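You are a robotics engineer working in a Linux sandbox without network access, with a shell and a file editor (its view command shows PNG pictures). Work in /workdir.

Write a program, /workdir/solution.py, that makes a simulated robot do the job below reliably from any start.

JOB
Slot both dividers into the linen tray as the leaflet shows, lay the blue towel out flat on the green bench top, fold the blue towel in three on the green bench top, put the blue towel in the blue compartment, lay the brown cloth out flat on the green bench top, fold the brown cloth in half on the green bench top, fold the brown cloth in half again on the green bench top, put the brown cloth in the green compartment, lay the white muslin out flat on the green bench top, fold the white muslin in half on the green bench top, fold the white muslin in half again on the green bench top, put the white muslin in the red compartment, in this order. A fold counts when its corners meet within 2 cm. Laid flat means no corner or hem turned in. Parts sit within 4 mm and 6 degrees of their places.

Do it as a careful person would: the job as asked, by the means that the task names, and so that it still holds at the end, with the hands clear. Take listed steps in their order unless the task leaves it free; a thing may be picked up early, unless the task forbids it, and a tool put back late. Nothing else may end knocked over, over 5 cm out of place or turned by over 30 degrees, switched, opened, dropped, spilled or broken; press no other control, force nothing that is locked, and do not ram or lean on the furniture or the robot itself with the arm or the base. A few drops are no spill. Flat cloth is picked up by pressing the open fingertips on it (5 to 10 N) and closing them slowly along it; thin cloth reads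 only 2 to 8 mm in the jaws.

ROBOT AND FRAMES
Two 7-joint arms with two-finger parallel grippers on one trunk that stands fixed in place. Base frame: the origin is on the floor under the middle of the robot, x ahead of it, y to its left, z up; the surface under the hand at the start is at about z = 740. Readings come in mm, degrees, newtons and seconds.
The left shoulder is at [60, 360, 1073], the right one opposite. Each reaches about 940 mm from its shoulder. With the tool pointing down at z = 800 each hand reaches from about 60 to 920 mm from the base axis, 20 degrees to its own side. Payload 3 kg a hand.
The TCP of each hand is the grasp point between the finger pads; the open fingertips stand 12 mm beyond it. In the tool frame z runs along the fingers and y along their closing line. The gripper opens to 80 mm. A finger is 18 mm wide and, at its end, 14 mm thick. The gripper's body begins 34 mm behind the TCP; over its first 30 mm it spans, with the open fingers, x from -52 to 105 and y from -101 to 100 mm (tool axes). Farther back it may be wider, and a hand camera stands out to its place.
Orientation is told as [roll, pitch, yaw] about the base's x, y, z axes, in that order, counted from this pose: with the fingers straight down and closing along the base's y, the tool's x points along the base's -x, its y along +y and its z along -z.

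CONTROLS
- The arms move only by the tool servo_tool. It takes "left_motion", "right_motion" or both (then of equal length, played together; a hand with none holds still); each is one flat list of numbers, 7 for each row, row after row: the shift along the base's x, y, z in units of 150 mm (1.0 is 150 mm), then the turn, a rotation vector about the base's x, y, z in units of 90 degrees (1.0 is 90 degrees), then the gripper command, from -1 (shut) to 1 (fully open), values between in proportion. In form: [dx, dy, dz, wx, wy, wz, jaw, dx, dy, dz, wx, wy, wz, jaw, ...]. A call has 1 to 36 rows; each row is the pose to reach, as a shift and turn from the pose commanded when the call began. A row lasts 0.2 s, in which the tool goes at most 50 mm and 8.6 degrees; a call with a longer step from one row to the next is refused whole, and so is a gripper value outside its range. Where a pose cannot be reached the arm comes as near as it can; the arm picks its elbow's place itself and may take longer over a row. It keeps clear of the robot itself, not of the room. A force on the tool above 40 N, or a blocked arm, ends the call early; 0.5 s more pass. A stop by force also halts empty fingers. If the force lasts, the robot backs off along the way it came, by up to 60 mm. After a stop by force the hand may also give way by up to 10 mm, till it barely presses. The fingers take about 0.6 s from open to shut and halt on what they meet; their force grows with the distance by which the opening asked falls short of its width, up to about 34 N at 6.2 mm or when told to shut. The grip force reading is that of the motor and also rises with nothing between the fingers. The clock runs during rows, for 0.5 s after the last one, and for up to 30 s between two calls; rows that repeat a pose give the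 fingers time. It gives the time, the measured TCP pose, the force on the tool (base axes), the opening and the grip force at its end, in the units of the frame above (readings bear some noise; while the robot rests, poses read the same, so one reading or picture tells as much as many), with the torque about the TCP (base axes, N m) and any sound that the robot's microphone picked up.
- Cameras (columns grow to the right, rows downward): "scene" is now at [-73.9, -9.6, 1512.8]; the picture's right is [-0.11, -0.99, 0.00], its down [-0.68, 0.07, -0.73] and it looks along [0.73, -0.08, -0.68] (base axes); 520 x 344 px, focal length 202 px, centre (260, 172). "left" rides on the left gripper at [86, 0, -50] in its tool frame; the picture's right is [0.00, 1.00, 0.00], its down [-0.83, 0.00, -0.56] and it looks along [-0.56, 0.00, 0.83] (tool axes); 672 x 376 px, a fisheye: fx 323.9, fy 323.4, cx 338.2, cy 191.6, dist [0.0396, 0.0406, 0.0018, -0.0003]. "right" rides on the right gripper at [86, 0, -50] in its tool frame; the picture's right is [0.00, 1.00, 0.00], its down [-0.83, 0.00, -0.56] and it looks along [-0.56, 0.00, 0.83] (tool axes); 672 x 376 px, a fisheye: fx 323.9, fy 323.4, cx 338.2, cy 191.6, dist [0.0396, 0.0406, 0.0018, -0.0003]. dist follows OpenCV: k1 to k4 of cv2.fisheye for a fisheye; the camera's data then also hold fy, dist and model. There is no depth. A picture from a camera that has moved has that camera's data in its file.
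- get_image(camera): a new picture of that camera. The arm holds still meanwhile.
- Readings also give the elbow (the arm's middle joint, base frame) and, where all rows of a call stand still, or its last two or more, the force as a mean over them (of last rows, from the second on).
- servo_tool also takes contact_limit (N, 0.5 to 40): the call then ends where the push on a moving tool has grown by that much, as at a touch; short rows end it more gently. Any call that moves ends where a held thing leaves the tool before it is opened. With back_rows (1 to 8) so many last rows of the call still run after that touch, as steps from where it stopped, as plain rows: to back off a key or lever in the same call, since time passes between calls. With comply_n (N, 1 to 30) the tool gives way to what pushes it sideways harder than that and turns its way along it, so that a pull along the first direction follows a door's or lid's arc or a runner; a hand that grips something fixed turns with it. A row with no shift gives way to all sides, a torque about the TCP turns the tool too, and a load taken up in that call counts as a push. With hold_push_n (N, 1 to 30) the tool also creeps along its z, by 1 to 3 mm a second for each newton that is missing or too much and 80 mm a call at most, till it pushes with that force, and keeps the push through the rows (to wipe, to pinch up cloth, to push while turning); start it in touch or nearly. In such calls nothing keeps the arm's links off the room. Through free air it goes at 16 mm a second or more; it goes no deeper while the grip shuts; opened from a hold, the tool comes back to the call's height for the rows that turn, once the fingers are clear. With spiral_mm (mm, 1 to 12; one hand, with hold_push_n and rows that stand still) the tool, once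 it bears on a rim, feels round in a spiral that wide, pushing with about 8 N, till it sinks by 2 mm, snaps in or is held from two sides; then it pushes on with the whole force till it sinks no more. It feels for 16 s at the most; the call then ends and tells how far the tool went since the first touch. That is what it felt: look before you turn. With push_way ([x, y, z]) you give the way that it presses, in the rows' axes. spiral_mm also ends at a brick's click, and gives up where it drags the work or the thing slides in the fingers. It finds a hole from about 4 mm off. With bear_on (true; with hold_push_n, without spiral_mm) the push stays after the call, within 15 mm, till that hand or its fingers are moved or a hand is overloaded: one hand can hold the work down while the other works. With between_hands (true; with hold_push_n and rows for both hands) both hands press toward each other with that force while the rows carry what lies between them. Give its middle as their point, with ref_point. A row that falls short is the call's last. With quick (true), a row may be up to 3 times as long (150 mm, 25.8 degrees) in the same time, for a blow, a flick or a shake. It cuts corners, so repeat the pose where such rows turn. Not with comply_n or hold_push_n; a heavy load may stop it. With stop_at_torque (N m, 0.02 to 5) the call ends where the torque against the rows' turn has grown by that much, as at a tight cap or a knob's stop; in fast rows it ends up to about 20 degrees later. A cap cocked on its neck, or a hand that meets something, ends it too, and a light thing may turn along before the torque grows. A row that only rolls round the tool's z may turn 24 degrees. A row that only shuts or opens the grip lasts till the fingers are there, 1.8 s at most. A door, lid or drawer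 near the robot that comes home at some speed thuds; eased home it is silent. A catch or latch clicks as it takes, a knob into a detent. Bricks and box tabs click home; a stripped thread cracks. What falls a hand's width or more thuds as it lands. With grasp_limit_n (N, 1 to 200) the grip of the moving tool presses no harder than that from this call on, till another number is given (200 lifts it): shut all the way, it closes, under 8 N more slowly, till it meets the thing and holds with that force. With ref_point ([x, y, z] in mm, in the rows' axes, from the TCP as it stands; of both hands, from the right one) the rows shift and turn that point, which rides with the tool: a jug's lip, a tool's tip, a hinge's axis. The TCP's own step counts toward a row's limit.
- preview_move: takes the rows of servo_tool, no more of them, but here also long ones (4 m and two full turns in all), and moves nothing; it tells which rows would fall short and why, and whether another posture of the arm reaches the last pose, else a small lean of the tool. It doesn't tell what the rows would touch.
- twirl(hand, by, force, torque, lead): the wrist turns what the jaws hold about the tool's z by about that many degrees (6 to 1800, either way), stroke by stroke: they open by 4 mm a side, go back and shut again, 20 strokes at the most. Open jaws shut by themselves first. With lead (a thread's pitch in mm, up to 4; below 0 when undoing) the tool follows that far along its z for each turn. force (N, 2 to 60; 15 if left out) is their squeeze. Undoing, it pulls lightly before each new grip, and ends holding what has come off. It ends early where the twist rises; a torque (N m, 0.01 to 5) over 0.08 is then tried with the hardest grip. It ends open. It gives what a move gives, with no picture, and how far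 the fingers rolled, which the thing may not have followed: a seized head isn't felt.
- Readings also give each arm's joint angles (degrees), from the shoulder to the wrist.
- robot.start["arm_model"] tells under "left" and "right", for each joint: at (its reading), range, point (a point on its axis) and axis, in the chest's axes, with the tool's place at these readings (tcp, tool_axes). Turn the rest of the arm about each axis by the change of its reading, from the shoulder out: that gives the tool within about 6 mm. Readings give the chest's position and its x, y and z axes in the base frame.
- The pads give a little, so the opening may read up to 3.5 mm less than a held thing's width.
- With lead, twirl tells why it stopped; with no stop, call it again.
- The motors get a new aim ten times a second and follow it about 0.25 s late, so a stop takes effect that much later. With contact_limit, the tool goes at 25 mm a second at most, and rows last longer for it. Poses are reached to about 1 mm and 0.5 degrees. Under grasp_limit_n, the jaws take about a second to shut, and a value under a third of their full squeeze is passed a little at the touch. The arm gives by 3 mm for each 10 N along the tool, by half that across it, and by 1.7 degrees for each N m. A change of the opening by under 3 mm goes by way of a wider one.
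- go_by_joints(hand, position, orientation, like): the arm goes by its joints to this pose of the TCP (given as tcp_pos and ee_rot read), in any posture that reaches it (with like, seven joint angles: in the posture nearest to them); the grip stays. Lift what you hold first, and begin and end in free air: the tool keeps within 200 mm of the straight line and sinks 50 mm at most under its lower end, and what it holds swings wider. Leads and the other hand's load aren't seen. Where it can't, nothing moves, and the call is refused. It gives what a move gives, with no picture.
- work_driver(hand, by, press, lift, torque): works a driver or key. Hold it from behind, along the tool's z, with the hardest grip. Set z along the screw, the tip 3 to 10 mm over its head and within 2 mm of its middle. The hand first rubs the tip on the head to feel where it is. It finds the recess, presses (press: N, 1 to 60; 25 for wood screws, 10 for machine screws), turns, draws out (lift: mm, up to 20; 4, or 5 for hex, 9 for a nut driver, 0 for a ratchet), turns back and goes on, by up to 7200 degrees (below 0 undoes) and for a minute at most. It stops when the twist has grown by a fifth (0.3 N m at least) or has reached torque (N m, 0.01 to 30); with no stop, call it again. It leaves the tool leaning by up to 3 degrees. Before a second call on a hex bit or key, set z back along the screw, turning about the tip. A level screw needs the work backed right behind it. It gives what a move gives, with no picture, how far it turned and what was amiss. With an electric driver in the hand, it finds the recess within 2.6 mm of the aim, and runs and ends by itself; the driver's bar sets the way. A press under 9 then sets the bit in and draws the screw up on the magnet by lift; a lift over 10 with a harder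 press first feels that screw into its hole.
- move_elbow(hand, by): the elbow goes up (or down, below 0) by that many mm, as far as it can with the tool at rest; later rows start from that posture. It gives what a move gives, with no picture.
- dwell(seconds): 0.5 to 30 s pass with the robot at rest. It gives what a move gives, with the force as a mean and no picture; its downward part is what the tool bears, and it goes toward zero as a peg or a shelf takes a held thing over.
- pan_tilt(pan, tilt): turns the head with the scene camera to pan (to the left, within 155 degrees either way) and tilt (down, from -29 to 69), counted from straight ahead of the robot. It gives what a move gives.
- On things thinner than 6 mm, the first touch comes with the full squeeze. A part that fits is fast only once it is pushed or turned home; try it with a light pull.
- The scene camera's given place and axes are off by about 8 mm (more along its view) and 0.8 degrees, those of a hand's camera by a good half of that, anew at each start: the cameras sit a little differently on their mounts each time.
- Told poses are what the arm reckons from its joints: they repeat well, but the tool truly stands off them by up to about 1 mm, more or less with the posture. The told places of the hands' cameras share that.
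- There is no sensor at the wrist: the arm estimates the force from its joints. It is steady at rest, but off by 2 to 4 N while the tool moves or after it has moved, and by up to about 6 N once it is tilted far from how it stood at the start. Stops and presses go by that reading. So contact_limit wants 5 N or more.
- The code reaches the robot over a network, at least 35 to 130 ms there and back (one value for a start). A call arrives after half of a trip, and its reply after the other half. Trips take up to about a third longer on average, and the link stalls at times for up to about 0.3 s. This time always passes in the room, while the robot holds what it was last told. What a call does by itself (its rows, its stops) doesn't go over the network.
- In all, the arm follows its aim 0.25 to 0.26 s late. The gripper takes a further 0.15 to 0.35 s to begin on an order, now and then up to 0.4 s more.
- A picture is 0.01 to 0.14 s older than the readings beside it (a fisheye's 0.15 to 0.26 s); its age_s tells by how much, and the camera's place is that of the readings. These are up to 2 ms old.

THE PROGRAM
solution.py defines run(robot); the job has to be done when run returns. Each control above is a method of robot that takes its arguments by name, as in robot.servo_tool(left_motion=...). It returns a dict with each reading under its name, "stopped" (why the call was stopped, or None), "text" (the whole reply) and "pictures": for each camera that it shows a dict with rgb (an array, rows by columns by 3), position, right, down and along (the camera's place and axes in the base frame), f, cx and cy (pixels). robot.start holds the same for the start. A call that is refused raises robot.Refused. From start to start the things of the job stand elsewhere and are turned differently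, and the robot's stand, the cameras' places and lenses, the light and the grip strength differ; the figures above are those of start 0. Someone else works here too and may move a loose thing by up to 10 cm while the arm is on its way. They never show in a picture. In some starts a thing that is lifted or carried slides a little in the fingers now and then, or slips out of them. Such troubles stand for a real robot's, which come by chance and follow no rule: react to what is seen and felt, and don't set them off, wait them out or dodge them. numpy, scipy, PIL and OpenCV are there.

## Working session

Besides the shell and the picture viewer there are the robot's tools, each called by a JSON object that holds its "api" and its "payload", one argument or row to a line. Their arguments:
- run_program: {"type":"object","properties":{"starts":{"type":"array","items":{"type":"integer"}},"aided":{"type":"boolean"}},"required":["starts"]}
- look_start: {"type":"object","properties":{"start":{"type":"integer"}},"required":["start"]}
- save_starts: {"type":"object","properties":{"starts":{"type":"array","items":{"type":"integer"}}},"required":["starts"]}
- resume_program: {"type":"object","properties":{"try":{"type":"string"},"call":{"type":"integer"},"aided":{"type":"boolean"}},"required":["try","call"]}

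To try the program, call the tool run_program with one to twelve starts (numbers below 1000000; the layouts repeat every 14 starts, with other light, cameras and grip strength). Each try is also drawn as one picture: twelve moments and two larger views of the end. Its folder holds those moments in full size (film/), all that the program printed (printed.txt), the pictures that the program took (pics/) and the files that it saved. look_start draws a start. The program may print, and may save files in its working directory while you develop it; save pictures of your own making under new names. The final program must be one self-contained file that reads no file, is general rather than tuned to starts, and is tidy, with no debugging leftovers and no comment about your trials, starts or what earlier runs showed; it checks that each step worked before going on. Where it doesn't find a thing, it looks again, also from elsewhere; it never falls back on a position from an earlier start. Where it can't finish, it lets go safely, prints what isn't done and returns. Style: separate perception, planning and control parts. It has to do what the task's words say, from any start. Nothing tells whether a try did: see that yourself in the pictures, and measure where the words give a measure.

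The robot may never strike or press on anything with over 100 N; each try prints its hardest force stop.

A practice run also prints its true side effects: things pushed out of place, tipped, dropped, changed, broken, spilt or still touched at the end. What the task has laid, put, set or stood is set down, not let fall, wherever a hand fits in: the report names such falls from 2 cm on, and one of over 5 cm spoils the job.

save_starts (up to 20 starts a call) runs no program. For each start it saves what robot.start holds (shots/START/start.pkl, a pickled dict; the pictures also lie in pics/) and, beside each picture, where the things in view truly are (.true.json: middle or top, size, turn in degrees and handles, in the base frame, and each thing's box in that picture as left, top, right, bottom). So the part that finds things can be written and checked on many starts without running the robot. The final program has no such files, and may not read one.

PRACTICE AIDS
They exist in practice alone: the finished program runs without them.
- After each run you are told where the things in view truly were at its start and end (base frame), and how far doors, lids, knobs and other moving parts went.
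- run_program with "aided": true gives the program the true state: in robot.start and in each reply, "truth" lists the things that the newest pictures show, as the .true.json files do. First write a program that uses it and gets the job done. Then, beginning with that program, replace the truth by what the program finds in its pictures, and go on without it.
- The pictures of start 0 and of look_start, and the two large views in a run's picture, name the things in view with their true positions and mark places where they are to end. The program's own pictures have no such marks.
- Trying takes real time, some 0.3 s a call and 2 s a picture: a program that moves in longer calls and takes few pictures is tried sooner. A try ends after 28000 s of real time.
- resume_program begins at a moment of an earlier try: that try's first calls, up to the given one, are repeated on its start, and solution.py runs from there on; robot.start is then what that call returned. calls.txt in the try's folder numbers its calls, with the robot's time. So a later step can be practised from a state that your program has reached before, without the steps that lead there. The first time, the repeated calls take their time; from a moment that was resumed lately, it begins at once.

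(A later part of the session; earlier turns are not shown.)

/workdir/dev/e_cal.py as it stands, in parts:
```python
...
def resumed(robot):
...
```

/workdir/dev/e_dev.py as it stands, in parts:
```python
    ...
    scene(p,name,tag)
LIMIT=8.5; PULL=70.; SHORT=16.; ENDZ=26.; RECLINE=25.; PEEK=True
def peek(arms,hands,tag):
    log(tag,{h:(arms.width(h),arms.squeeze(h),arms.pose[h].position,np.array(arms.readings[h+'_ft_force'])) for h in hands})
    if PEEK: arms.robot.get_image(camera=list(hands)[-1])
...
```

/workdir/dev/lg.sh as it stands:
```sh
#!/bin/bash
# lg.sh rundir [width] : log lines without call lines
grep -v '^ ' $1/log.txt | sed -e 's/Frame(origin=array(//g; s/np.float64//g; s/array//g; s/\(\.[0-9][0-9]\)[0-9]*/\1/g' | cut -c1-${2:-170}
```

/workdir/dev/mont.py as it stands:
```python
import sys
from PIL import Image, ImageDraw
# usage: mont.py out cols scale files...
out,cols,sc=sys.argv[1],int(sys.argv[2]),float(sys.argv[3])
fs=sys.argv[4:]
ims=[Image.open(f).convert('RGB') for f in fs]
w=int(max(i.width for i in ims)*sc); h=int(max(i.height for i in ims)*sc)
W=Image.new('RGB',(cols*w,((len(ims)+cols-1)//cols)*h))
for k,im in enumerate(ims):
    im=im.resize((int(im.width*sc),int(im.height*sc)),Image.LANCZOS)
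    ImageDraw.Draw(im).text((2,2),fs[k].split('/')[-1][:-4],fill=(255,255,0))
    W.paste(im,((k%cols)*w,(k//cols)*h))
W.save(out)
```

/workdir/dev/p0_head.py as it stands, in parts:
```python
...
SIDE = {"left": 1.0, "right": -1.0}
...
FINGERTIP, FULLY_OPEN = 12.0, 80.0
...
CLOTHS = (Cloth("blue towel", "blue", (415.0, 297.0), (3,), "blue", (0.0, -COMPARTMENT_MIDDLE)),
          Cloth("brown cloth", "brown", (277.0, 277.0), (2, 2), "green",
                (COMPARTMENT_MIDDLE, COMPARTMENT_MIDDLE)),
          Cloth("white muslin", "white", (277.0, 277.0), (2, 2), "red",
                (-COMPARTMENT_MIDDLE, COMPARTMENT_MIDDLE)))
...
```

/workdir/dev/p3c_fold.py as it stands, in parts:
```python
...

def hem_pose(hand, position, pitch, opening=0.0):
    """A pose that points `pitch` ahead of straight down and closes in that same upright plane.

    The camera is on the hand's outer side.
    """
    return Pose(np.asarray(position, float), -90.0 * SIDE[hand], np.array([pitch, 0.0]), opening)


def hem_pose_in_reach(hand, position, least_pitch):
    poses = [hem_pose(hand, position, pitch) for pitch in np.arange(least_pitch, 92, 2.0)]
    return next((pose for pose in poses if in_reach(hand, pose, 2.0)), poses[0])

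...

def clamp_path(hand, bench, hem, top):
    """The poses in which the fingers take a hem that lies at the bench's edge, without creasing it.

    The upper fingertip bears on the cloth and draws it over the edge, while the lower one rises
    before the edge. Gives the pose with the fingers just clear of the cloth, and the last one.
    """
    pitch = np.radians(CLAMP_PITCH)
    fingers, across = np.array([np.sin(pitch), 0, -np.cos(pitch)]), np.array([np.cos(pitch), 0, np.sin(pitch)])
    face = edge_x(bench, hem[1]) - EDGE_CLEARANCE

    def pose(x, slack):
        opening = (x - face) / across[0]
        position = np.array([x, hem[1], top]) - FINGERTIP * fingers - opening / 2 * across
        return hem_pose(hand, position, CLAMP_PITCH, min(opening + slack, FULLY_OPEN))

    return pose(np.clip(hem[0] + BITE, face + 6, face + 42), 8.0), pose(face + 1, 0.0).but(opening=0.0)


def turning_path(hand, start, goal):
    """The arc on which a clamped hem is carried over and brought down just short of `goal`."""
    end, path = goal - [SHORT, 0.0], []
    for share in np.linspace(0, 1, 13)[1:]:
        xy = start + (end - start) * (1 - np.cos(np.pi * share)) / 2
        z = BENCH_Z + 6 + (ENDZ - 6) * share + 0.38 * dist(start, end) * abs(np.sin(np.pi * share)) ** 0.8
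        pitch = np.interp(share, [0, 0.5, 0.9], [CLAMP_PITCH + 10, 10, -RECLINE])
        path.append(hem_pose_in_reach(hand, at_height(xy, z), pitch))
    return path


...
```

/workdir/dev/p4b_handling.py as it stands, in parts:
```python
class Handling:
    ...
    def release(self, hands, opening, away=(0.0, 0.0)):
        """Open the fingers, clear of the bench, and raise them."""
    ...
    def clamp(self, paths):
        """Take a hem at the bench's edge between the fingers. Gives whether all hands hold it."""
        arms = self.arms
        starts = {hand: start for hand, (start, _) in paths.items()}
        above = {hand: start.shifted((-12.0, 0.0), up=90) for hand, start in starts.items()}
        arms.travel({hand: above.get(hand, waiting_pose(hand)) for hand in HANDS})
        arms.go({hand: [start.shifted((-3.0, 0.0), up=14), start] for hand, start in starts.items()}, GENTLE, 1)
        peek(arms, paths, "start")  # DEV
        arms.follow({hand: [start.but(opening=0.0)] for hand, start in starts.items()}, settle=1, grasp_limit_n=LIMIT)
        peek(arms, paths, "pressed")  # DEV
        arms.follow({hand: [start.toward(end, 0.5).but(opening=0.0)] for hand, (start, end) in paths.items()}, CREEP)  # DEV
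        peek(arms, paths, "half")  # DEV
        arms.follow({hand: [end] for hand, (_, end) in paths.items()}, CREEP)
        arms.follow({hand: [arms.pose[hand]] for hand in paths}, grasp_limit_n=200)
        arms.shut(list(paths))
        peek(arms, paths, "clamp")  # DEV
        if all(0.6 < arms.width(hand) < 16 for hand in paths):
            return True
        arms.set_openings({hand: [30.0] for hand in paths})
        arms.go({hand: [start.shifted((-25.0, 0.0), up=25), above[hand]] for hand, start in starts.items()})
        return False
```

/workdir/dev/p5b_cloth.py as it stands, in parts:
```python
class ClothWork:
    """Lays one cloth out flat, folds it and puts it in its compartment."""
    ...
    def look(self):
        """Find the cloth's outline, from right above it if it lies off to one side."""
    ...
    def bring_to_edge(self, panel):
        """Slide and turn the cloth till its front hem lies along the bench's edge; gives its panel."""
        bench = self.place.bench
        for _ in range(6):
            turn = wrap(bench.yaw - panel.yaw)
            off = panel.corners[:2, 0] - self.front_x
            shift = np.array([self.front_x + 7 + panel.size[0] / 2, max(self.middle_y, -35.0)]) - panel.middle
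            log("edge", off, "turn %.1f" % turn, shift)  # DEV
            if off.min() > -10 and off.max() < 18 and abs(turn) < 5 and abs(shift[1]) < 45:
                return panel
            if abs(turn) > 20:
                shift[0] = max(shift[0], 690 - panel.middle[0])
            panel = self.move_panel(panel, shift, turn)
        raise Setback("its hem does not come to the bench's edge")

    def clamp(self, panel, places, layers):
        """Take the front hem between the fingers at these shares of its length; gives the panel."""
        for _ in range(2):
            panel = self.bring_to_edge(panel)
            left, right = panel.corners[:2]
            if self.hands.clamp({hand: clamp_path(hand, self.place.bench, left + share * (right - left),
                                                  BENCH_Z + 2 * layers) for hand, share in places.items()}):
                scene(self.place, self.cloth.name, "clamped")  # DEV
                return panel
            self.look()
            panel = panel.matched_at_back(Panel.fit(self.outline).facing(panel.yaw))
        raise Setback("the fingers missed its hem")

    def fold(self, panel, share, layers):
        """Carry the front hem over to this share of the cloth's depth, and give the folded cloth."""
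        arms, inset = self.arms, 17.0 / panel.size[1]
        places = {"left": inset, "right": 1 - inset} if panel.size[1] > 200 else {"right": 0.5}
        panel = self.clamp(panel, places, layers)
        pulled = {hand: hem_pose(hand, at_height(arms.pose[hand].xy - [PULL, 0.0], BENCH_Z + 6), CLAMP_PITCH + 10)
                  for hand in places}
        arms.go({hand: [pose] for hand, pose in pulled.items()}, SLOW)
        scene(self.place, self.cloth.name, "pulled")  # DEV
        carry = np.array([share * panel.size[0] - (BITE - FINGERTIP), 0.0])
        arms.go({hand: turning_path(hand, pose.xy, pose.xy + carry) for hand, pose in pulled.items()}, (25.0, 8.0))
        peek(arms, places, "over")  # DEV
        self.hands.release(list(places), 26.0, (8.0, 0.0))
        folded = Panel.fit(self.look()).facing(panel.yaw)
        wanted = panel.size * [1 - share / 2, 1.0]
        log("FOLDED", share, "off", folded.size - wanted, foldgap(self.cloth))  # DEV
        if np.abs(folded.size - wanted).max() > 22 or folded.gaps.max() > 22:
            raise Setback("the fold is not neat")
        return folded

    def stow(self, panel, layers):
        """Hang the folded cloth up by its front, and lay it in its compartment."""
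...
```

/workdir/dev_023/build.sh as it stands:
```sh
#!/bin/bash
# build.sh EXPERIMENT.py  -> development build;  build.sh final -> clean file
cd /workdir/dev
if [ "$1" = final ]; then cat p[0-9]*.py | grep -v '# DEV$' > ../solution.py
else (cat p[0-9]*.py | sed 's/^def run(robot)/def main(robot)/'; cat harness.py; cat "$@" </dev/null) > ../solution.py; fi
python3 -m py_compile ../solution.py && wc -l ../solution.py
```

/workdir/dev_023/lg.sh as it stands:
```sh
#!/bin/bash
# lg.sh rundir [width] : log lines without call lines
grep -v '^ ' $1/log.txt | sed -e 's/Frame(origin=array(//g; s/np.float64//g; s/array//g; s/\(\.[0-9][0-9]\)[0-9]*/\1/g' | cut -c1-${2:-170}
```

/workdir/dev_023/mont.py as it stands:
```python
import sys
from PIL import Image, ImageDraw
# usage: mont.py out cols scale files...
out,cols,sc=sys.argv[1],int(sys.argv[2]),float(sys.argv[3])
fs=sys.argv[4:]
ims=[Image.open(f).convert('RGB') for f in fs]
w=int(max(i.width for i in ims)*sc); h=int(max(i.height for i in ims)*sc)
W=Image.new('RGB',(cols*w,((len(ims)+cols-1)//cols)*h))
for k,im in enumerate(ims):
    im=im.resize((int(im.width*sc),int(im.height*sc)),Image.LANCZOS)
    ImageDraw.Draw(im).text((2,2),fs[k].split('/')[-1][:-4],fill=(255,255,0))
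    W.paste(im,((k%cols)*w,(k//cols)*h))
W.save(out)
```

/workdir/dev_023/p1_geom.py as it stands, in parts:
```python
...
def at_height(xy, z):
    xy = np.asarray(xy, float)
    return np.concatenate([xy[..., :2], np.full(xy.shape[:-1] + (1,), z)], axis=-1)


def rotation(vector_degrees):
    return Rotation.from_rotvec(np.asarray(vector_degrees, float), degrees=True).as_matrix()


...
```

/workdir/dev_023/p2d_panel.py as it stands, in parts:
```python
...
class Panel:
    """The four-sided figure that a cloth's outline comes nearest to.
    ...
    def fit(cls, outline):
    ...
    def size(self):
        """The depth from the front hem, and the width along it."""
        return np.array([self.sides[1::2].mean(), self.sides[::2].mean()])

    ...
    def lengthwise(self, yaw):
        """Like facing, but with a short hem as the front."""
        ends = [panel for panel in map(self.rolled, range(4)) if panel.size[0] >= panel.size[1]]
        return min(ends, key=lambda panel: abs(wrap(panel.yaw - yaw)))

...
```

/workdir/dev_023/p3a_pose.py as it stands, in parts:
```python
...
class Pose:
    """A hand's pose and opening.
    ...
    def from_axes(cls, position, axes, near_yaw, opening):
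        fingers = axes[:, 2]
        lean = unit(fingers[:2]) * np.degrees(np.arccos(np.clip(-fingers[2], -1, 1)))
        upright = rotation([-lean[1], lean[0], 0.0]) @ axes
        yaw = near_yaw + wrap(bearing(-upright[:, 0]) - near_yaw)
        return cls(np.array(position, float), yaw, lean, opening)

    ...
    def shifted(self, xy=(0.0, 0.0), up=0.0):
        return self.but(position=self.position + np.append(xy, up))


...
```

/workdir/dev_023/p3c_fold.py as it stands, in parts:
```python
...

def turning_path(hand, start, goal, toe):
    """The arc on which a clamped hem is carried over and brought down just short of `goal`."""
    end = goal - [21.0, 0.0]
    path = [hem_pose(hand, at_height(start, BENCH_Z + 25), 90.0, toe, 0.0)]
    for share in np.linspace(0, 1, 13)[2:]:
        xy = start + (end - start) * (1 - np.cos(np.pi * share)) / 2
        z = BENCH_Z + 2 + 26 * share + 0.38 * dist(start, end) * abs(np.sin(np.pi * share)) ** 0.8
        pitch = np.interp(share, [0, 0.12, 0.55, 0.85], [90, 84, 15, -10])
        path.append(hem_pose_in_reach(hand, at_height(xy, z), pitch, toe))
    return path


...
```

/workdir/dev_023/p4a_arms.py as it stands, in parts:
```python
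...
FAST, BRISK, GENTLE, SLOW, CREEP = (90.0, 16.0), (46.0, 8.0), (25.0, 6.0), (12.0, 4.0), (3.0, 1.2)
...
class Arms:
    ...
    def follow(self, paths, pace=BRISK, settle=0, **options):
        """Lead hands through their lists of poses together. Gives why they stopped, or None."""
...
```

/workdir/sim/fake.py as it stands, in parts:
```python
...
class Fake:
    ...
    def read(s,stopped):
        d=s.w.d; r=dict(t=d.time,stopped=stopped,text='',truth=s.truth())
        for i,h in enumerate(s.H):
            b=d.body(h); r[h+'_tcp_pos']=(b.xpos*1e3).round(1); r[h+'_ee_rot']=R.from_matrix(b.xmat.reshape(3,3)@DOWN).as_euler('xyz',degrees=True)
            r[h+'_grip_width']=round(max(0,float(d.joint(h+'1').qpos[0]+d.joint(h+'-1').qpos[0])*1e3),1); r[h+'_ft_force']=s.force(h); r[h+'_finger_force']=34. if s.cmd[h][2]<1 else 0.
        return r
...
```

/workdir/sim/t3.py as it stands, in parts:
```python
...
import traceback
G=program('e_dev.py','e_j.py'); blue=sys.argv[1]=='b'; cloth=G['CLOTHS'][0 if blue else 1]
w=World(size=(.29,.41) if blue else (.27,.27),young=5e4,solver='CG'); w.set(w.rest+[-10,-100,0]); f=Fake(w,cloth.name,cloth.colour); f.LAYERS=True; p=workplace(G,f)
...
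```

View /workdir/v/m.png

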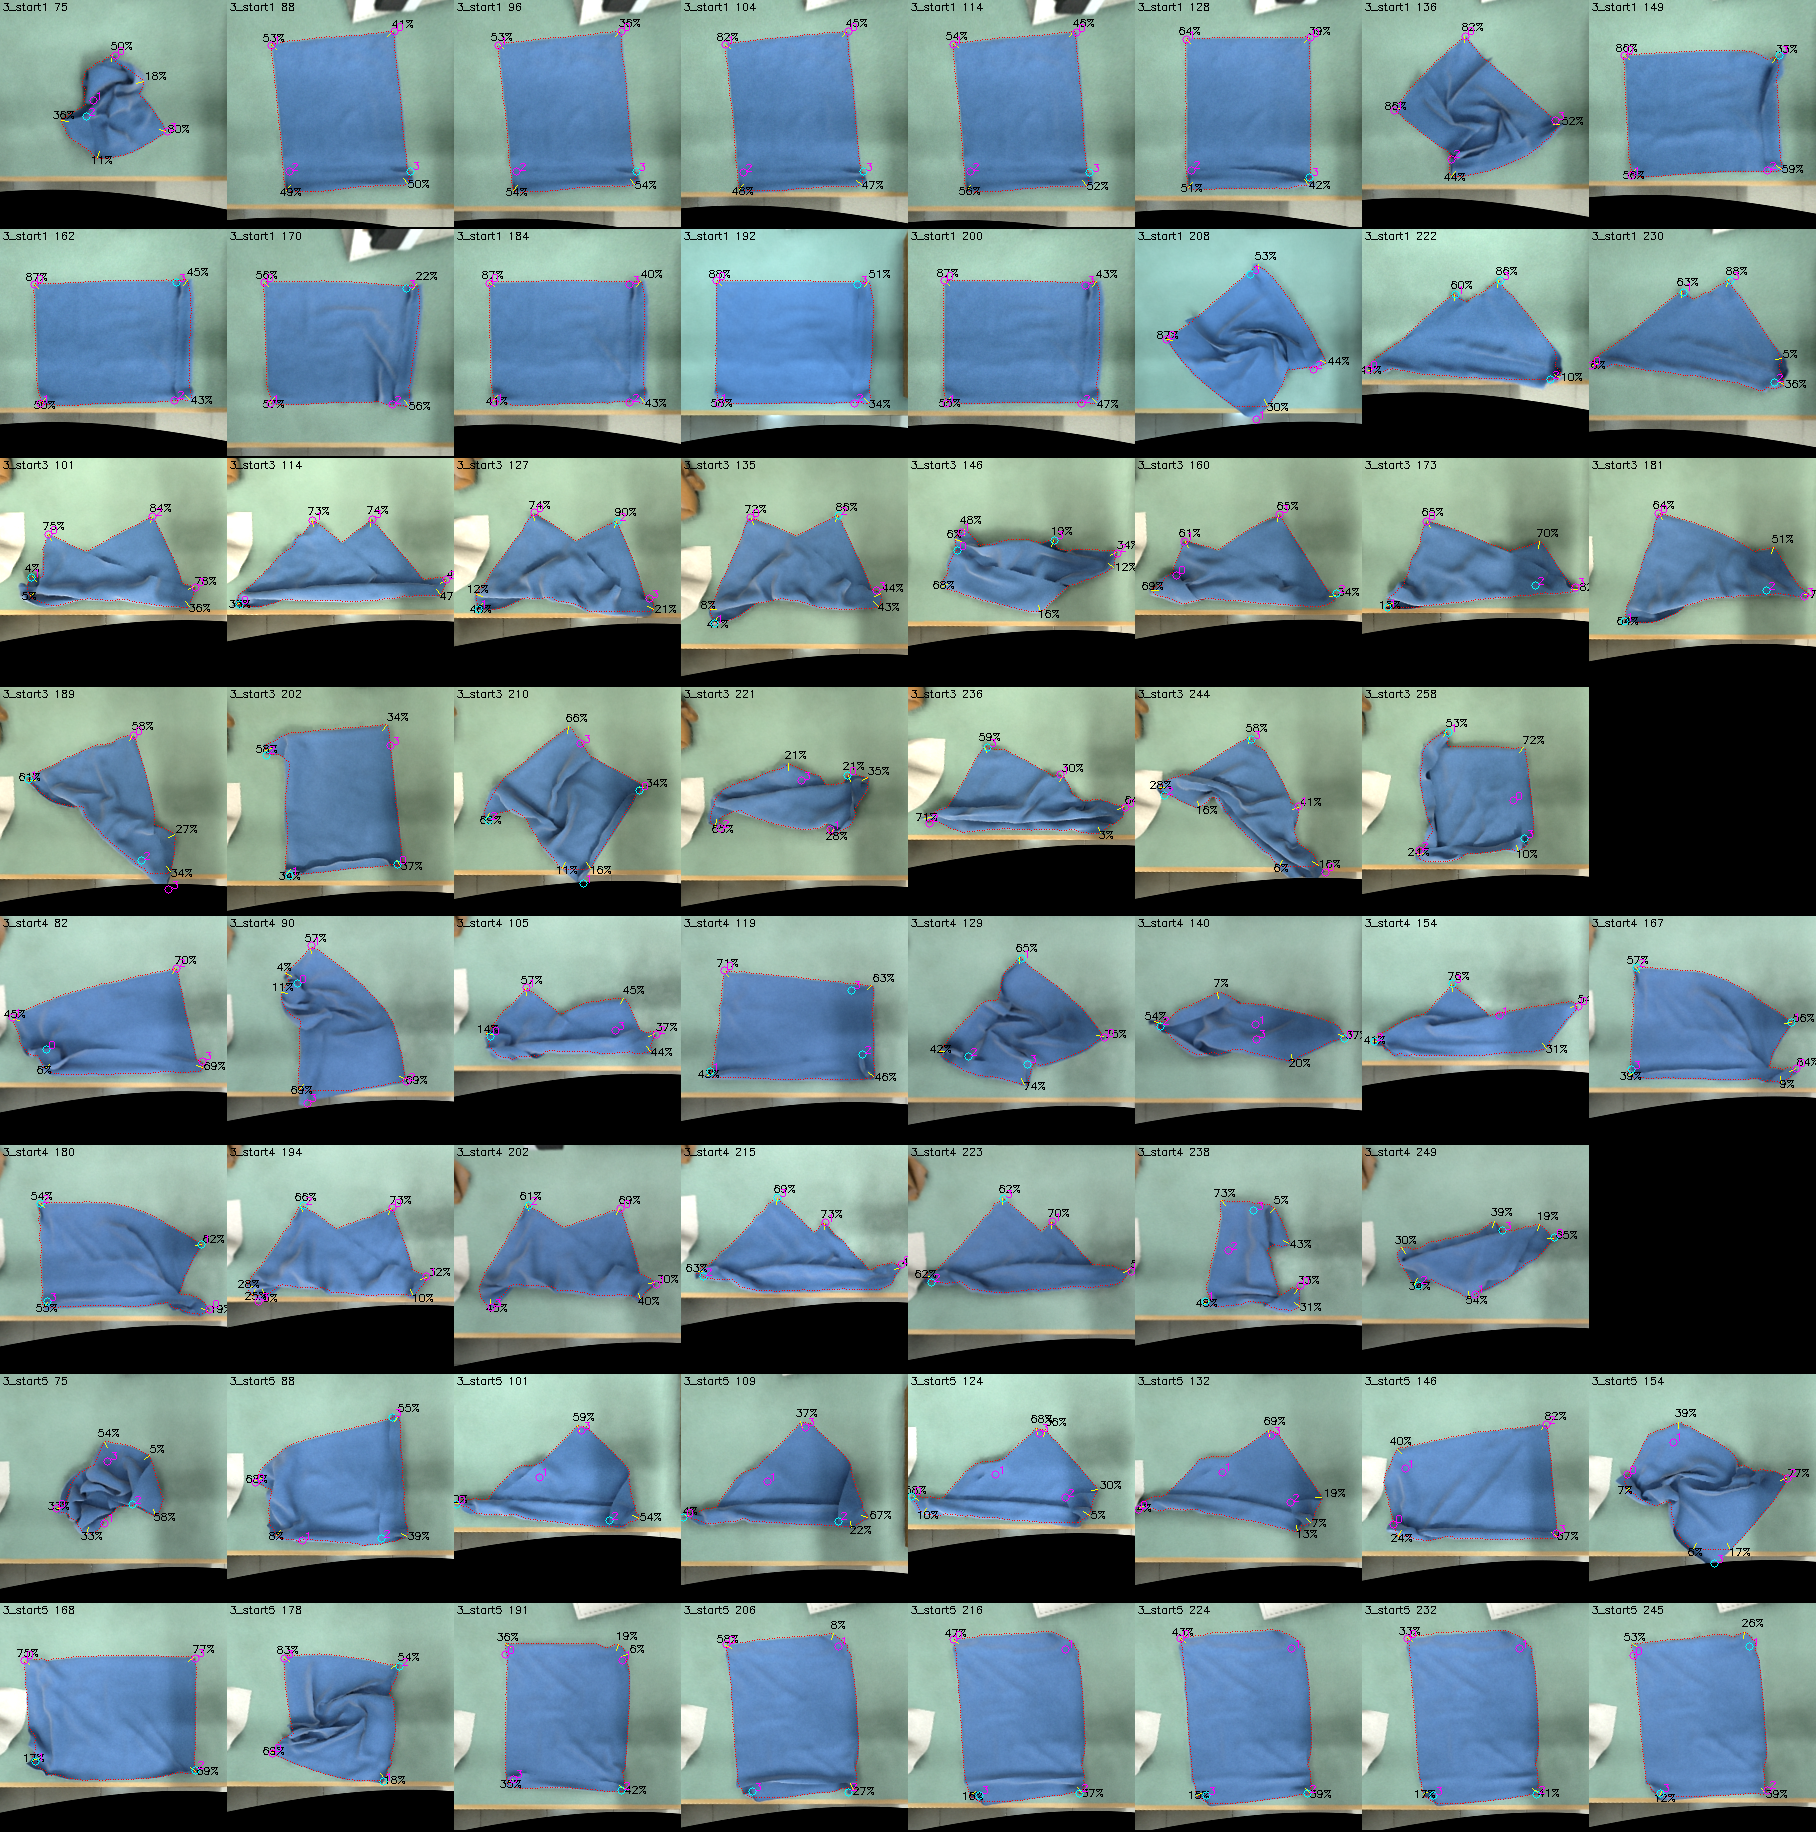

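```bash
cd /workdir; cat > dev/pk.sh <<'E'
#!/bin/bash
# pk.sh RUN cols scale numbers... -> v/m.png
r=/workdir/runs/$1/pics; c=$2; s=$3; shift 3; f=""
for n in "$@"; do f="$f $(ls $r/$(printf %03d $n)_*.png)"; done
rm -f /workdir/v/m.png; python3 /workdir/dev/mont.py /workdir/v/m.png $c $s $f
E
chmod +x dev/pk.sh; dev/pk.sh 025_start6 3 0.7 125 128 132 137 143 167 169 173 178
```

```text
(no output)
```

View /workdir/v/m.png

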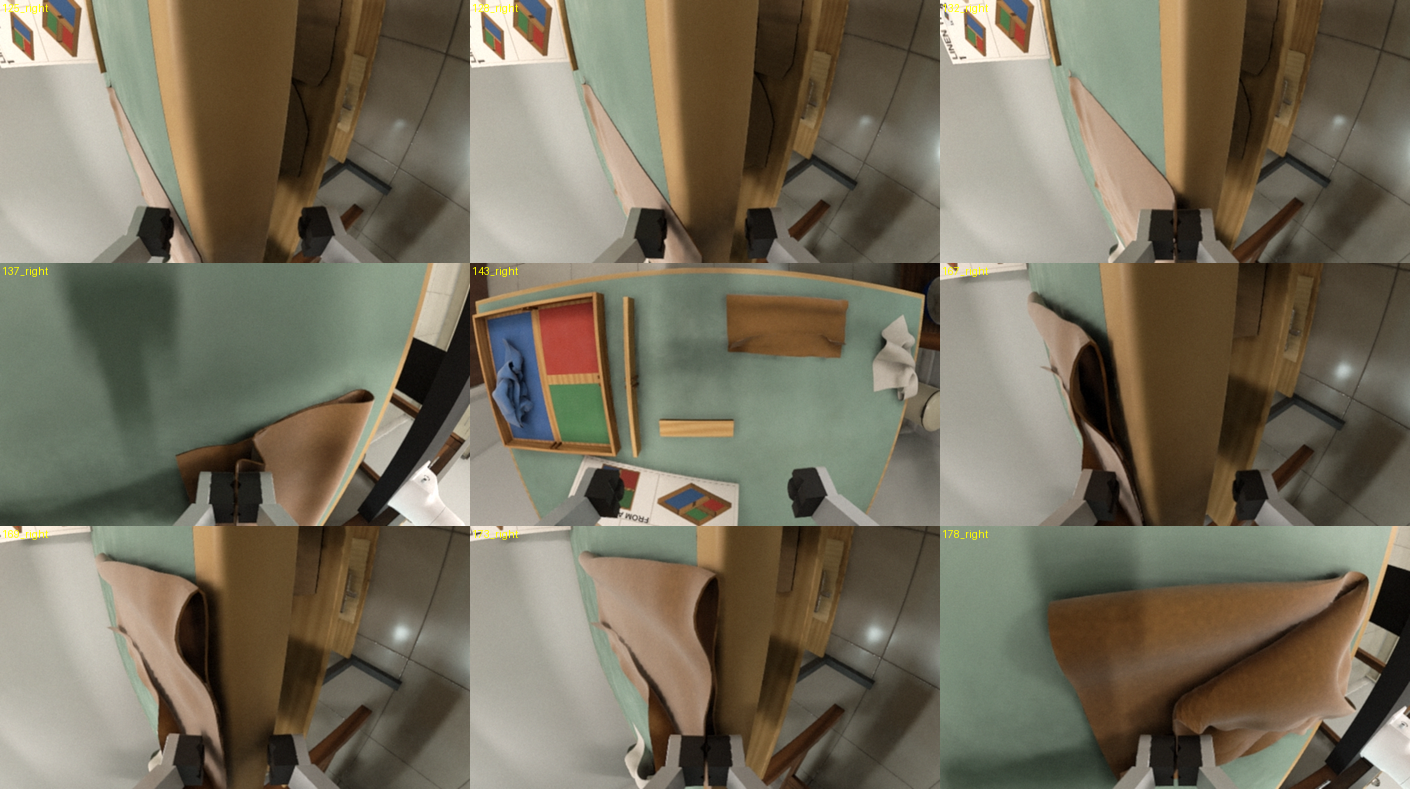

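```bash
cd /workdir/dev; python3 - <<'E'
s=open('p3c_fold.py').read()
s=s.replace('''def hem_pose(hand, position, pitch, opening=0.0):
    """A pose that points `pitch` ahead of straight down and closes in that same upright plane.

    The camera is on the hand's outer side.
    """
    return Pose(np.asarray(position, float), -90.0 * SIDE[hand], np.array([pitch, 0.0]), opening)


def hem_pose_in_reach(hand, position, least_pitch):
    poses = [hem_pose(hand, position, pitch) for pitch in np.arange(least_pitch, 92, 2.0)]
''','''def hem_pose(hand, position, pitch, toe=0.0, opening=0.0):
    """A pose that points `pitch` ahead of straight down and closes in that same upright plane.

    The camera is on the outer side, and `toe` points the fingers toward the other hand.
    """
    sideways = Pose(np.zeros(3), -90.0 * SIDE[hand], (0.0, -SIDE[hand] * toe))
    return Pose.from_axes(position, rotation([0.0, -pitch, 0.0]) @ sideways.axes, sideways.yaw, opening)


def hem_pose_in_reach(hand, position, least_pitch, toe=0.0):
    poses = [hem_pose(hand, position, pitch, toe) for pitch in np.arange(least_pitch, 92, 2.0)]
''')
s=s.replace("def clamp_path(hand, bench, hem, top):","def clamp_path(hand, bench, hem, top, toe):")
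s=s.replace("- FINGERTIP * fingers -","- (FINGERTIP + 0.13 * toe) * fingers -").replace("CLAMP_PITCH, min(opening","CLAMP_PITCH, toe, min(opening")
s=s.replace("def turning_path(hand, start, goal):","def turning_path(hand, start, goal, toe):").replace("at_height(xy, z), pitch))\n    return path","at_height(xy, z), pitch, toe))\n    return path")
open('p3c_fold.py','w').write(s)
s=open('p4b_handling.py').read()
s=s.replace(''', CREEP)  # DEV
        peek(arms, paths, "half")  # DEV
        arms.follow({hand: [end] for hand, (_, end) in paths.items()}, CREEP)''',''', FEED)  # DEV
        peek(arms, paths, "half")  # DEV
        arms.follow({hand: [end] for hand, (_, end) in paths.items()}, FEED)''').replace('''        peek(arms, paths, "start")  # DEV\n''','')
s=s.replace("above = {hand: start.shifted((-12.0, 0.0), up=90)","above = {hand: start.shifted((-12.0, 20.0 * SIDE[hand]), up=90)")
open('p4b_handling.py','w').write(s)
s=open('p5b_cloth.py').read()
s=s.replace("self.front_x + 7 + panel","self.front_x + 3 + panel")
s=s.replace("def clamp(self, panel, places, layers):","def clamp(self, panel, places, layers, toe=0.0):").replace("BENCH_Z + 2 * layers)","BENCH_Z + 2 * layers, toe)")
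s=s.replace('''        arms, inset = self.arms, 17.0 / panel.size[1]
        places = {"left": inset, "right": 1 - inset} if panel.size[1] > 200 else {"right": 0.5}
        panel = self.clamp(panel, places, layers)''','''        arms, (inset, toe) = self.arms, (17.0, 0.0) if panel.size[1] > 200 else (13.0, TOE)
        places = {"left": inset / panel.size[1], "right": 1 - inset / panel.size[1]} if inset > 15 or toe else {"right": 0.5}
        panel = self.clamp(panel, places, layers, toe)''').replace("CLAMP_PITCH + 10)\n","CLAMP_PITCH + 10, toe)\n").replace("pose.xy + carry)","pose.xy + carry, toe)")
s=s.replace("self.hands.release(list(places), 26.0, (8.0, 0.0))","self.hands.release(list(places), 20.0, (22.0, 0.0))")
open('p5b_cloth.py','w').write(s)
s=open('e_dev.py').read()
s=s.replace("LIMIT=8.5; PULL=70.; SHORT=16.; ENDZ=26.; RECLINE=25.;","LIMIT=14; FEED=(1.4,1.); TOE=14.; PULL=70.; SHORT=12.; ENDZ=52.; RECLINE=35.;")
open('e_dev.py','w').write(s)
E
cat > e_k.py <<'E'
def main(robot):
    global TOE
    p,run=resumed(robot); cloth=CLOTHS[1]; w=ClothWork(p,cloth)
    if robot.start['t']>141: TOE=0.
    panel=Panel.fit(w.look())
    panel=w.fold(panel,1.0,1)
    panel=w.fold(panel.lengthwise(0.0),1.0,2)
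    w.stow(panel,4)
E
cd ..; sed -n 90,94p runs/025_start6/calls.txt; python3 dev/mkcal.py 025_start6; dev/build.sh e_dev.py e_cal.py e_k.py
```

```text
90 137.1 s servo_tool
91 138.5 s servo_tool
92 139.5 s servo_tool
93 142.1 s servo_tool
94 142.2 s get_image
1867 ../solution.py
```

{"api": "resume_program", "payload": {
  "try": "025_start6",
  "call": 92,
  "aided": true
}}

```text
start 6: the program ran to its end; ended at 266 s after 88 calls; force stops 0; side effects: none; picture: runs/026_start6/film.png
truly, at the start (base frame, mm): long divider middle [764.0, -382.0, 761.0], turned -92.0 degrees; short divider middle [856.0, -245.0, 761.0], turned 2.0 degrees; blue towel middle [674.0, -221.0, 760.0], its own corners [[748.0, -128.0, 741.0], [649.0, -179.0, 741.0], [621.0, -246.0, 788.0], [773.0, -281.0, 741.0]], 25% lying open; green bench top top [913.0, -245.0, 740.0], turned -90.0 degrees; blue compartment top [756.0, -716.0, 746.0], turned -90.0 degrees; brown cloth middle [731.0, 2.0, 755.0], its own corners [[795.0, 43.0, 741.0], [662.0, 82.0, 762.0], [634.0, 1.0, 741.0], [830.0, -86.0, 741.0]], 36% lying open; green compartment top [847.0, -533.0, 746.0], turned -90.0 degrees; white muslin middle [729.0, 286.0, 755.0], its own corners [[780.0, 300.0, 741.0], [715.0, 338.0, 741.0], [590.0, 276.0, 741.0], [794.0, 214.0, 741.0]], 31% lying open; red compartment top [664.0, -533.0, 746.0], turned -90.0 degrees
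truly, at the end (base frame, mm): long divider middle [764.0, -382.0, 761.0], turned -92.0 degrees; short divider middle [880.0, -244.0, 745.0], turned -179.0 degrees; blue towel middle [782.0, -725.0, 775.0], its own corners [[815.0, -765.0, 747.0], [737.0, -737.0, 747.0], [640.0, -728.0, 762.0], [834.0, -786.0, 754.0]], 15% lying open; green bench top top [913.0, -245.0, 740.0], turned -90.0 degrees; blue compartment top [756.0, -717.0, 746.0], turned -90.0 degrees; brown cloth middle [833.0, -540.0, 751.0], its own corners [[872.0, -577.0, 747.0], [870.0, -616.0, 750.0], [912.0, -587.0, 747.0], [909.0, -584.0, 749.0]], 29% lying open; green compartment top [847.0, -534.0, 746.0], turned -90.0 degrees; white muslin middle [729.0, 286.0, 755.0], its own corners [[780.0, 300.0, 741.0], [715.0, 338.0, 741.0], [590.0, 276.0, 741.0], [794.0, 214.0, 741.0]], 31% lying open; red compartment top [664.0, -534.0, 746.0], turned -90.0 degrees; linen tray middle [756.0, -625.0, 760.0], turned -90.0 degrees; tray leaflet middle [1101.0, -362.0, 873.0], turned -102.0 degrees; gift box left front ear middle [623.0, -409.0, 581.0], turned to -0.0 degrees (shut 90.0, open 0.0); side plate middle [440.0, 845.0, 830.0], turned 0.0 degrees; gift box left side middle [623.0, -307.0, 581.0], turned to 0.0 degrees (shut 90.0, open 0.0)
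truly, parts that move: gift box left lid wing turns from 90 (shut) to 0 (open) degrees: 0 at the start, 0 to 0 on the way, 0 at the end; gift box left back ear turns from 90 (shut) to 0 (open) degrees: 0 at the start, 0 to 0 on the way, 0 at the end; gift box left side turns from 90 (shut) to 0 (open) degrees: 0 at the start, 0 to 0 on the way, 0 at the end; gift box left front ear turns from 90 (shut) to 0 (open) degrees: -0 at the start, -0 to -0 on the way, -0 at the end; gift box back wall turns from 90 (shut) to 0 (open) degrees: -0 at the start, -0 to -0 on the way, -0 at the end; gift box lid turns from 90 (shut) to 0 (open) degrees: 0 at the start, 0 to 0 on the way, 0 at the end; gift box front wall turns from 90 (shut) to 0 (open) degrees: -0 at the start, -0 to -0 on the way, -0 at the end
```

{"api": "resume_program", "payload": {
  "try": "025_start6",
  "call": 93,
  "aided": true
}}

```text
start 6: the program ran to its end; ended at 262 s after 87 calls; force stops 0; side effects: none; picture: runs/027_start6/film.png
truly, at the start (base frame, mm): long divider middle [764.0, -382.0, 761.0], turned -92.0 degrees; short divider middle [856.0, -245.0, 761.0], turned 2.0 degrees; blue towel middle [674.0, -221.0, 760.0], its own corners [[748.0, -128.0, 741.0], [649.0, -179.0, 741.0], [621.0, -246.0, 788.0], [773.0, -281.0, 741.0]], 25% lying open; green bench top top [913.0, -245.0, 740.0], turned -90.0 degrees; blue compartment top [756.0, -716.0, 746.0], turned -90.0 degrees; brown cloth middle [731.0, 2.0, 755.0], its own corners [[795.0, 43.0, 741.0], [662.0, 82.0, 762.0], [634.0, 1.0, 741.0], [830.0, -86.0, 741.0]], 36% lying open; green compartment top [847.0, -533.0, 746.0], turned -90.0 degrees; white muslin middle [729.0, 286.0, 755.0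], its own corners [[780.0, 300.0, 741.0], [715.0, 338.0, 741.0], [590.0, 276.0, 741.0], [794.0, 214.0, 741.0]], 31% lying open; red compartment top [664.0, -533.0, 746.0], turned -90.0 degrees
truly, at the end (base frame, mm): long divider middle [764.0, -382.0, 761.0], turned -92.0 degrees; short divider middle [880.0, -244.0, 745.0], turned -179.0 degrees; blue towel middle [782.0, -725.0, 775.0], its own corners [[815.0, -765.0, 747.0], [737.0, -737.0, 747.0], [640.0, -728.0, 762.0], [834.0, -786.0, 754.0]], 15% lying open; green bench top top [913.0, -245.0, 740.0], turned -90.0 degrees; blue compartment top [756.0, -717.0, 746.0], turned -90.0 degrees; brown cloth middle [830.0, -545.0, 752.0], its own corners [[849.0, -578.0, 746.0], [870.0, -561.0, 752.0], [917.0, -591.0, 747.0], [907.0, -596.0, 753.0]], 29% lying open; green compartment top [847.0, -533.0, 746.0], turned -90.0 degrees; white muslin middle [729.0, 286.0, 755.0], its own corners [[780.0, 300.0, 741.0], [715.0, 338.0, 741.0], [590.0, 276.0, 741.0], [794.0, 214.0, 741.0]], 31% lying open; red compartment top [664.0, -534.0, 746.0], turned -90.0 degrees; linen tray middle [756.0, -625.0, 760.0], turned -90.0 degrees; tray leaflet middle [1101.0, -362.0, 873.0], turned -102.0 degrees; gift box left front ear middle [623.0, -409.0, 581.0], turned to -0.0 degrees (shut 90.0, open 0.0); side plate middle [440.0, 845.0, 830.0], turned 0.0 degrees; gift box left side middle [623.0, -307.0, 581.0], turned to 0.0 degrees (shut 90.0, open 0.0)
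truly, parts that move: gift box left lid wing turns from 90 (shut) to 0 (open) degrees: 0 at the start, 0 to 0 on the way, 0 at the end; gift box left back ear turns from 90 (shut) to 0 (open) degrees: 0 at the start, 0 to 0 on the way, 0 at the end; gift box left side turns from 90 (shut) to 0 (open) degrees: 0 at the start, 0 to 0 on the way, 0 at the end; gift box left front ear turns from 90 (shut) to 0 (open) degrees: -0 at the start, -0 to -0 on the way, -0 at the end
```

```bash
cd /workdir; dev/lg.sh runs/026_start6 200;  dev/lg.sh runs/027_start6 200
```

```text
[  0     0s w   17] RESUMED 025_start6 139.5
[  3   142s w   25] LOOK brown area 0.93 [675.6 -36.2] yaw 0.0 [272.8 266.6 264.2 262.8] gaps [3.7 7.2 7.  3.2] wavy 6 ([[802, 103, 741], [536, 89, 741], [539, -173, 741], [804, -162, 741]], 0.96, 751
[  3   142s w   25] edge [14.7 14.7] turn -0.1 [-11.6   1.2]
[  6   150s w   39] pressed {'left': (48.6, 5.6, ([537.9,  77.3, 727.7]), ([ 3.3,  1. , 15.3])), 'right': (45.9, 6.7, ([ 538.1, -159.9,  728.9]), ([ 7.7,  0.8, 18.6]))}
[  8   154s w   53] half {'left': (28.8, 12.2, ([525.9,  78. , 736.2]), ([ 0.2,  4.1, 19.8])), 'right': (28.5, 12.0, ([ 525.8, -160.1,  736.1]), ([ 4.7, -0.8, 22.6]))}
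[ 12   159s w   72] clamp {'left': (1.8, 32.2, ([518.9,  77.6, 749.5]), ([ 3.8,  3.5, 20.8])), 'right': (1.8, 32.6, ([ 511.4, -161.1,  740.5]), ([ 0.5, -2.3,  4.2]))}
[ 14   159s w   74] clamped ([[766, 97, 741], [505, 89, 764], [501, -173, 748], [760, -169, 741]], 0.94, 764.0)
[ 16   161s w   82] pulled ([[691, 104, 741], [430, 89, 751], [432, -173, 750], [696, -163, 741]], 0.95, 751.0)
[ 17   167s w  103] over {'left': (1.8, 31.9, ([692.7,  77.1, 792.2]), ([-0.1, -1.1,  0.5])), 'right': (1.8, 32.5, ([ 684.8, -160.4,  792.6]), ([-1.9,  4.7,  0.8]))}
[ 23   172s w  116] LOOK brown area 0.48 [653.5 -36. ] yaw 0.0 [271.9 130.4 279.2 134.4] gaps [5.7 4.2 3.  5.6] wavy 4 ([[690, 102, 741], [700, 93, 758], [695, -171, 755], [695, -165, 741]], 0.5, 759.
[ 23   172s w  116] FOLDED 1.0 off [0.  7.1] [22, 15, 264, 267, 273, 259]
[ 23   172s w  116] edge [ 58.7 189. ] turn -88.4 [15.9  1. ]
[ 23   172s w  116] shove [36.5  1. ] -88 right [654. -36.]
[ 31   185s w  149] LOOK brown area 0.48 [688.9 -31.9] yaw 0.6 [130.9 275.  134.3 276.5] gaps [3.4 2.5 2.7 5.9] wavy 4 ([[828, -63, 741], [818, -75, 760], [556, -80, 755], [562, -79, 741]], 0.49, 760.
[ 31   185s w  149] edge [21.7 23.1] turn -0.7 [-19.4  -3.1]
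[ 31   185s w  149] shove [-19.4  -3.1] -1 right [580. -34.]
[ 39   195s w  167] LOOK brown area 0.47 [678.  -33.3] yaw 0.0 [131.1 269.4 133.6 269.4] gaps [2.8 2.3 5.5 5. ] wavy 3 ([[812, -65, 741], [802, -76, 759], [535, -81, 746], [543, -81, 741]], 0.5, 759.0
[ 39   195s w  167] edge [7.7 9.1] turn -0.7 [-5.4 -0.7]
[ 42   204s w  181] pressed {'left': (39.3, 8.9, ([532.3,  14.7, 732.9]), ([2. , 2.2, 7.1])), 'right': (40.2, 3.6, ([533.4, -90.2, 732.3]), ([ 4.9, -0.3,  8.4]))}
[ 44   207s w  191] half {'left': (20.4, 8.3, ([522.2,  13.6, 740.5]), ([-1.4,  1.6, 10.3])), 'right': (21.0, 8.3, ([522.4, -91.5, 740.1]), ([ 4.4, -1.9, 14.2]))}
[ 48   212s w  206] clamp {'left': (2.1, 32.0, ([515.8,  14.3, 749.9]), ([2.1, 1.9, 6.3])), 'right': (2.4, 32.0, ([514.8, -90.4, 749.6]), ([ 4.5, -0.6,  7.7]))}
[ 50   212s w  208] clamped ([[781, -68, 741], [770, -78, 759], [509, -83, 755], [516, -81, 748]], 0.48, 760.0)
[ 52   214s w  216] pulled ([[710, -70, 741], [700, -79, 759], [437, -84, 748], [446, -81, 743]], 0.48, 760.0)
[ 53   220s w  239] over {'left': (2.1, 32.0, ([700.6,  13.4, 791.6]), ([-1. ,  0. ,  0.5])), 'right': (2.1, 31.9, ([699.1, -90.2, 791.4]), ([-2.1,  5.4,  0.5]))}
[ 59   225s w  254] LOOK brown area 0.27 [662.  -33.5] yaw 1.6 [134.  151.5 134.8 151.2] gaps [4.3 3.6 4.5 4.5] wavy 3 ([[706, -70, 741], [702, -76, 742], [738, -83, 741], [727, -79, 746]], 0.28, 761.
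[ 59   225s w  254] FOLDED 1.0 off [13.5  1.8] [7, 13, 37, 23, 35, 25]
[ 59   225s w  254] edge [55.8 59.6] turn -1.7 [-54.7  -1.5]
[ 59   225s w  254] shove [-54.7  -1.5] -2 right [616. -34.]
[ 67   235s w  282] LOOK brown area 0.25 [613.  -34.5] yaw 0.0 [136.7 139.5 134.  139.7] gaps [3.4 3.5 4.5 4.8] wavy 1 ([[650, -73, 741], [646, -78, 742], [681, -85, 741], [672, -82, 746]], 0.28, 757.
[ 67   235s w  282] edge [3.1 2.8] turn 0.0 [ 0.2 -0.9]
[ 70   242s w  290] pressed {'right': (33.3, 7.5, ([527.5, -29.3, 735.5]), ([-1.1, -2.8,  2.2]))}
[ 72   245s w  302] half {'right': (12.0, 5.9, ([521.3, -28.9, 744.6]), ([-4.6,  0.1,  1.4]))}
[ 77   250s w  322] clamp {'right': (3.0, 32.3, ([520.7, -29.8, 755.3]), ([ 3.4, -0.1,  2.2]))}
[ 79   250s w  324] clamped ([[632, -70, 741], [628, -76, 742], [662, -81, 741], [653, -79, 746]], 0.27, 765.0)
[ 82   257s w  350] hanging ([[909, -576, 845], [936, -575, 842], [926, -586, 808], [949, -581, 822]], 0.08, 963.0)
[ 83   260s w  366] laid {'right': (3.3, 31.7, ([ 786.1, -532.2,  773.2]), ([3.7, 1.1, 2.2]))}
[ 88   266s w  380] tray [ 755.4, -623.9]), yaw=(-0.14)) {'centre': [756.0, -625.0, 760.0], 'yaw': -90.0, 'tilt': 0}
[ 88   266s w  380] STOWED ([[872, -577, 747], [870, -616, 750], [912, -587, 747], [909, -584, 749]], 0.29, 762.0) [ 847.1 -532.6] [39, 5, 51, 38, 41, 50]
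[ 88   266s w  380] END
[  0     0s w    3] RESUMED 025_start6 142.1
[  3   143s w    8] LOOK brown area 0.93 [675.6 -35.9] yaw 0.0 [272.5 266.7 265.6 262.8] gaps [2.9 7.1 7.3 4.7] wavy 6 ([[802, 103, 741], [536, 89, 741], [539, -173, 741], [804, -162, 741]], 0.96, 751
[  3   143s w    8] edge [14.7 14.7] turn -0.1 [-11.6   0.9]
[  6   151s w   16] pressed {'left': (59.1, 1.8, ([536.3,  78.1, 723.8]), ([2.5, 0.4, 8.2])), 'right': (54.9, 5.1, ([ 537.6, -159.5,  725.1]), ([ 3.9, -0.2, 14.9]))}
[  8   154s w   25] half {'left': (26.1, 9.6, ([525.3,  76.8, 737.2]), ([-2.2,  2.4, 12.2])), 'right': (26.4, 11.5, ([ 525.1, -159.7,  736.9]), ([ 4.4,  1.2, 16.9]))}
[ 12   159s w   37] clamp {'left': (1.8, 32.1, ([519.7,  77.5, 749.8]), ([ 2. ,  3.5, 16.9])), 'right': (3.0, 32.0, ([ 517.9, -160.6,  748. ]), ([ 8.2, -1.1, 13.6]))}
[ 14   159s w   39] clamped ([[768, 101, 741], [505, 89, 764], [504, -173, 756], [768, -166, 741]], 0.96, 764.0)
[ 16   161s w   45] pulled ([[694, 100, 741], [432, 90, 752], [431, -174, 748], [689, -168, 741]], 0.93, 752.0)
[ 17   167s w   61] over {'left': (1.8, 32.2, ([693.6,  76.8, 791.5]), ([-0.6, -0.8,  0.3])), 'right': (1.8, 32.1, ([ 691.2, -159.3,  792.3]), ([-1.7,  4.2,  1.4]))}
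[ 23   172s w   72] LOOK brown area 0.48 [654.8 -36.4] yaw -0.7 [269.4 133.6 278.9 132.8] gaps [3.1 5.9 3.6 4.6] wavy 4 ([[695, 100, 741], [700, 90, 759], [699, -174, 750], [689, -169, 741]], 0.49, 75
[ 23   172s w   72] FOLDED 1.0 off [0.8 5.1] [21, 14, 264, 269, 274, 260]
[ 23   172s w   72] edge [ 58.1 191.3] turn -86.0 [14.   1.4]
[ 23   172s w   72] shove [35.2  1.4] -86 right [656. -36.]
[ 31   185s w   93] LOOK brown area 0.48 [687.3 -35. ] yaw 7.3 [128.  274.2 134.8 279.6] gaps [6.7 0.6 4.1 6. ] wavy 6 ([[828, -57, 741], [816, -67, 760], [559, -101, 752], [562, -90, 741]], 0.49, 760
[ 31   185s w   93] edge [21.6 23.7] turn -1.0 [-19.3  -6.8]
[ 31   185s w   93] shove [-19.3  -6.8] -1 right [580. -50.]
[ 39   196s w  107] LOOK brown area 0.46 [675.4 -37.9] yaw 0.0 [131.5 274.9 132.2 258.7] gaps [3.3 2.4 5.2 5.1] wavy 4 ([[811, -57, 741], [800, -66, 760], [538, -104, 748], [541, -95, 741]], 0.5, 760.
[ 39   196s w  107] edge [3.  9.9] turn -3.1 [-2.6 -0.1]
[ 42   203s w  114] pressed {'right': (39.0, 12.6, ([532.7, -49.9, 732.3]), ([ 6.2, -0.4,  6.7]))}
[ 44   205s w  121] half {'right': (18.9, 8.3, ([523. , -50.5, 740.6]), ([ 3.7, -0.8,  9.9]))}
[ 48   209s w  133] clamp {'right': (2.4, 32.2, ([517.7, -50.2, 750.4]), ([ 3.9, -0.3, 10.9]))}
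[ 50   209s w  136] clamped ([[785, -60, 741], [773, -69, 759], [511, -103, 750], [514, -94, 745]], 0.5, 760.0)
[ 52   212s w  142] pulled ([[714, -68, 741], [703, -75, 759], [440, -102, 734], [442, -94, 731]], 0.49, 759.0)
[ 53   217s w  158] over {'right': (2.1, 32.4, ([701.6, -50. , 792. ]), ([-1.1,  4.9, -1.2]))}
[ 59   222s w  169] LOOK brown area 0.29 [672.9 -45.2] yaw 0.1 [148.7 150.  133.  165.8] gaps [15.6  5.5  5.   1.9] wavy 17 ([[711, -69, 741], [706, -72, 742], [742, -109, 741], [739, -98, 746]], 0.31
[ 59   222s w  169] FOLDED 1.0 off [20.8  7.7] [6, 12, 52, 41, 51, 42]
[ 59   222s w  169] edge [66.5 66.8] turn -0.2 [-62.2  10.2]
[ 59   222s w  169] shove [-62.2  10.2] 0 right [624. -38.]
[ 67   233s w  187] LOOK brown area 0.27 [614.  -38.8] yaw 0.0 [149.  134.4 132.8 156.8] gaps [14.9  3.3  7.2  1.7] wavy 16 ([[642, -65, 741], [639, -66, 743], [675, -100, 741], [673, -92, 746]], 0.31
[ 67   233s w  187] edge [ 5.7 -0.9] turn 2.4 [2.7 3.1]
[ 70   240s w  197] pressed {'right': (32.4, 8.5, ([527.3, -20.2, 735.9]), ([ 0.4, -0.9,  4.6]))}
[ 72   242s w  206] half {'right': (11.7, 9.0, ([521.3, -20.2, 744.6]), ([-2.4, -1.4, -1.3]))}
[ 76   247s w  223] clamp {'right': (2.7, 32.0, ([520.4, -20.4, 755.5]), ([ 2.4, -0.6,  3.4]))}
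[ 78   247s w  226] clamped ([[623, -64, 741], [620, -65, 742], [658, -98, 741], [653, -89, 746]], 0.29, 767.0)
[ 81   255s w  255] hanging ([[909, -574, 859], [935, -581, 856], [910, -588, 807], [952, -603, 834]], 0.09, 978.0)
[ 82   258s w  268] laid {'right': (3.0, 32.2, ([ 782.5, -532.8,  772.7]), ([1.1, 3.1, 2.9]))}
[ 87   262s w  279] tray [ 755.2, -624.5]), yaw=(-0.18)) {'centre': [756.0, -625.0, 760.0], 'yaw': -90.0, 'tilt': 0}
[ 87   262s w  279] STOWED ([[849, -578, 746], [870, -561, 752], [917, -591, 747], [907, -596, 753]], 0.29, 767.0) [ 847.  -533.3] [28, 13, 56, 61, 69, 51]
[ 87   262s w  279] END
```

```bash
cd /workdir; ls runs/026_start6/pics | grep png | tr '\n' ' '; echo; ls runs/027_start6/pics | grep png | tr '\n' ' '
```

```text
121_left.png 122_right.png 127_right.png 129_right.png 134_right.png 135_scene.png 137_scene.png 139_right.png 144_left.png 145_right.png 153_left.png 154_right.png 162_left.png 163_right.png 168_right.png 170_right.png 174_right.png 175_scene.png 177_scene.png 179_right.png 183_left.png 184_right.png 192_left.png 193_right.png 198_right.png 200_right.png 205_right.png 206_scene.png 209_scene.png 211_right.png 215_right.png 
122_left.png 123_right.png 128_right.png 130_right.png 135_right.png 136_scene.png 138_scene.png 140_right.png 145_left.png 146_right.png 154_left.png 155_right.png 163_left.png 164_right.png 169_right.png 171_right.png 175_right.png 176_scene.png 178_scene.png 180_right.png 184_left.png 185_right.png 193_left.png 194_right.png 199_right.png 201_right.png 205_right.png 206_scene.png 209_scene.png 211_right.png 215_right.png 
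```

```bash
cd /workdir; dev/pk.sh 026_start6 3 0.7 134 139 174 179 184 205 209 211 215
```

```text
(no output)
```

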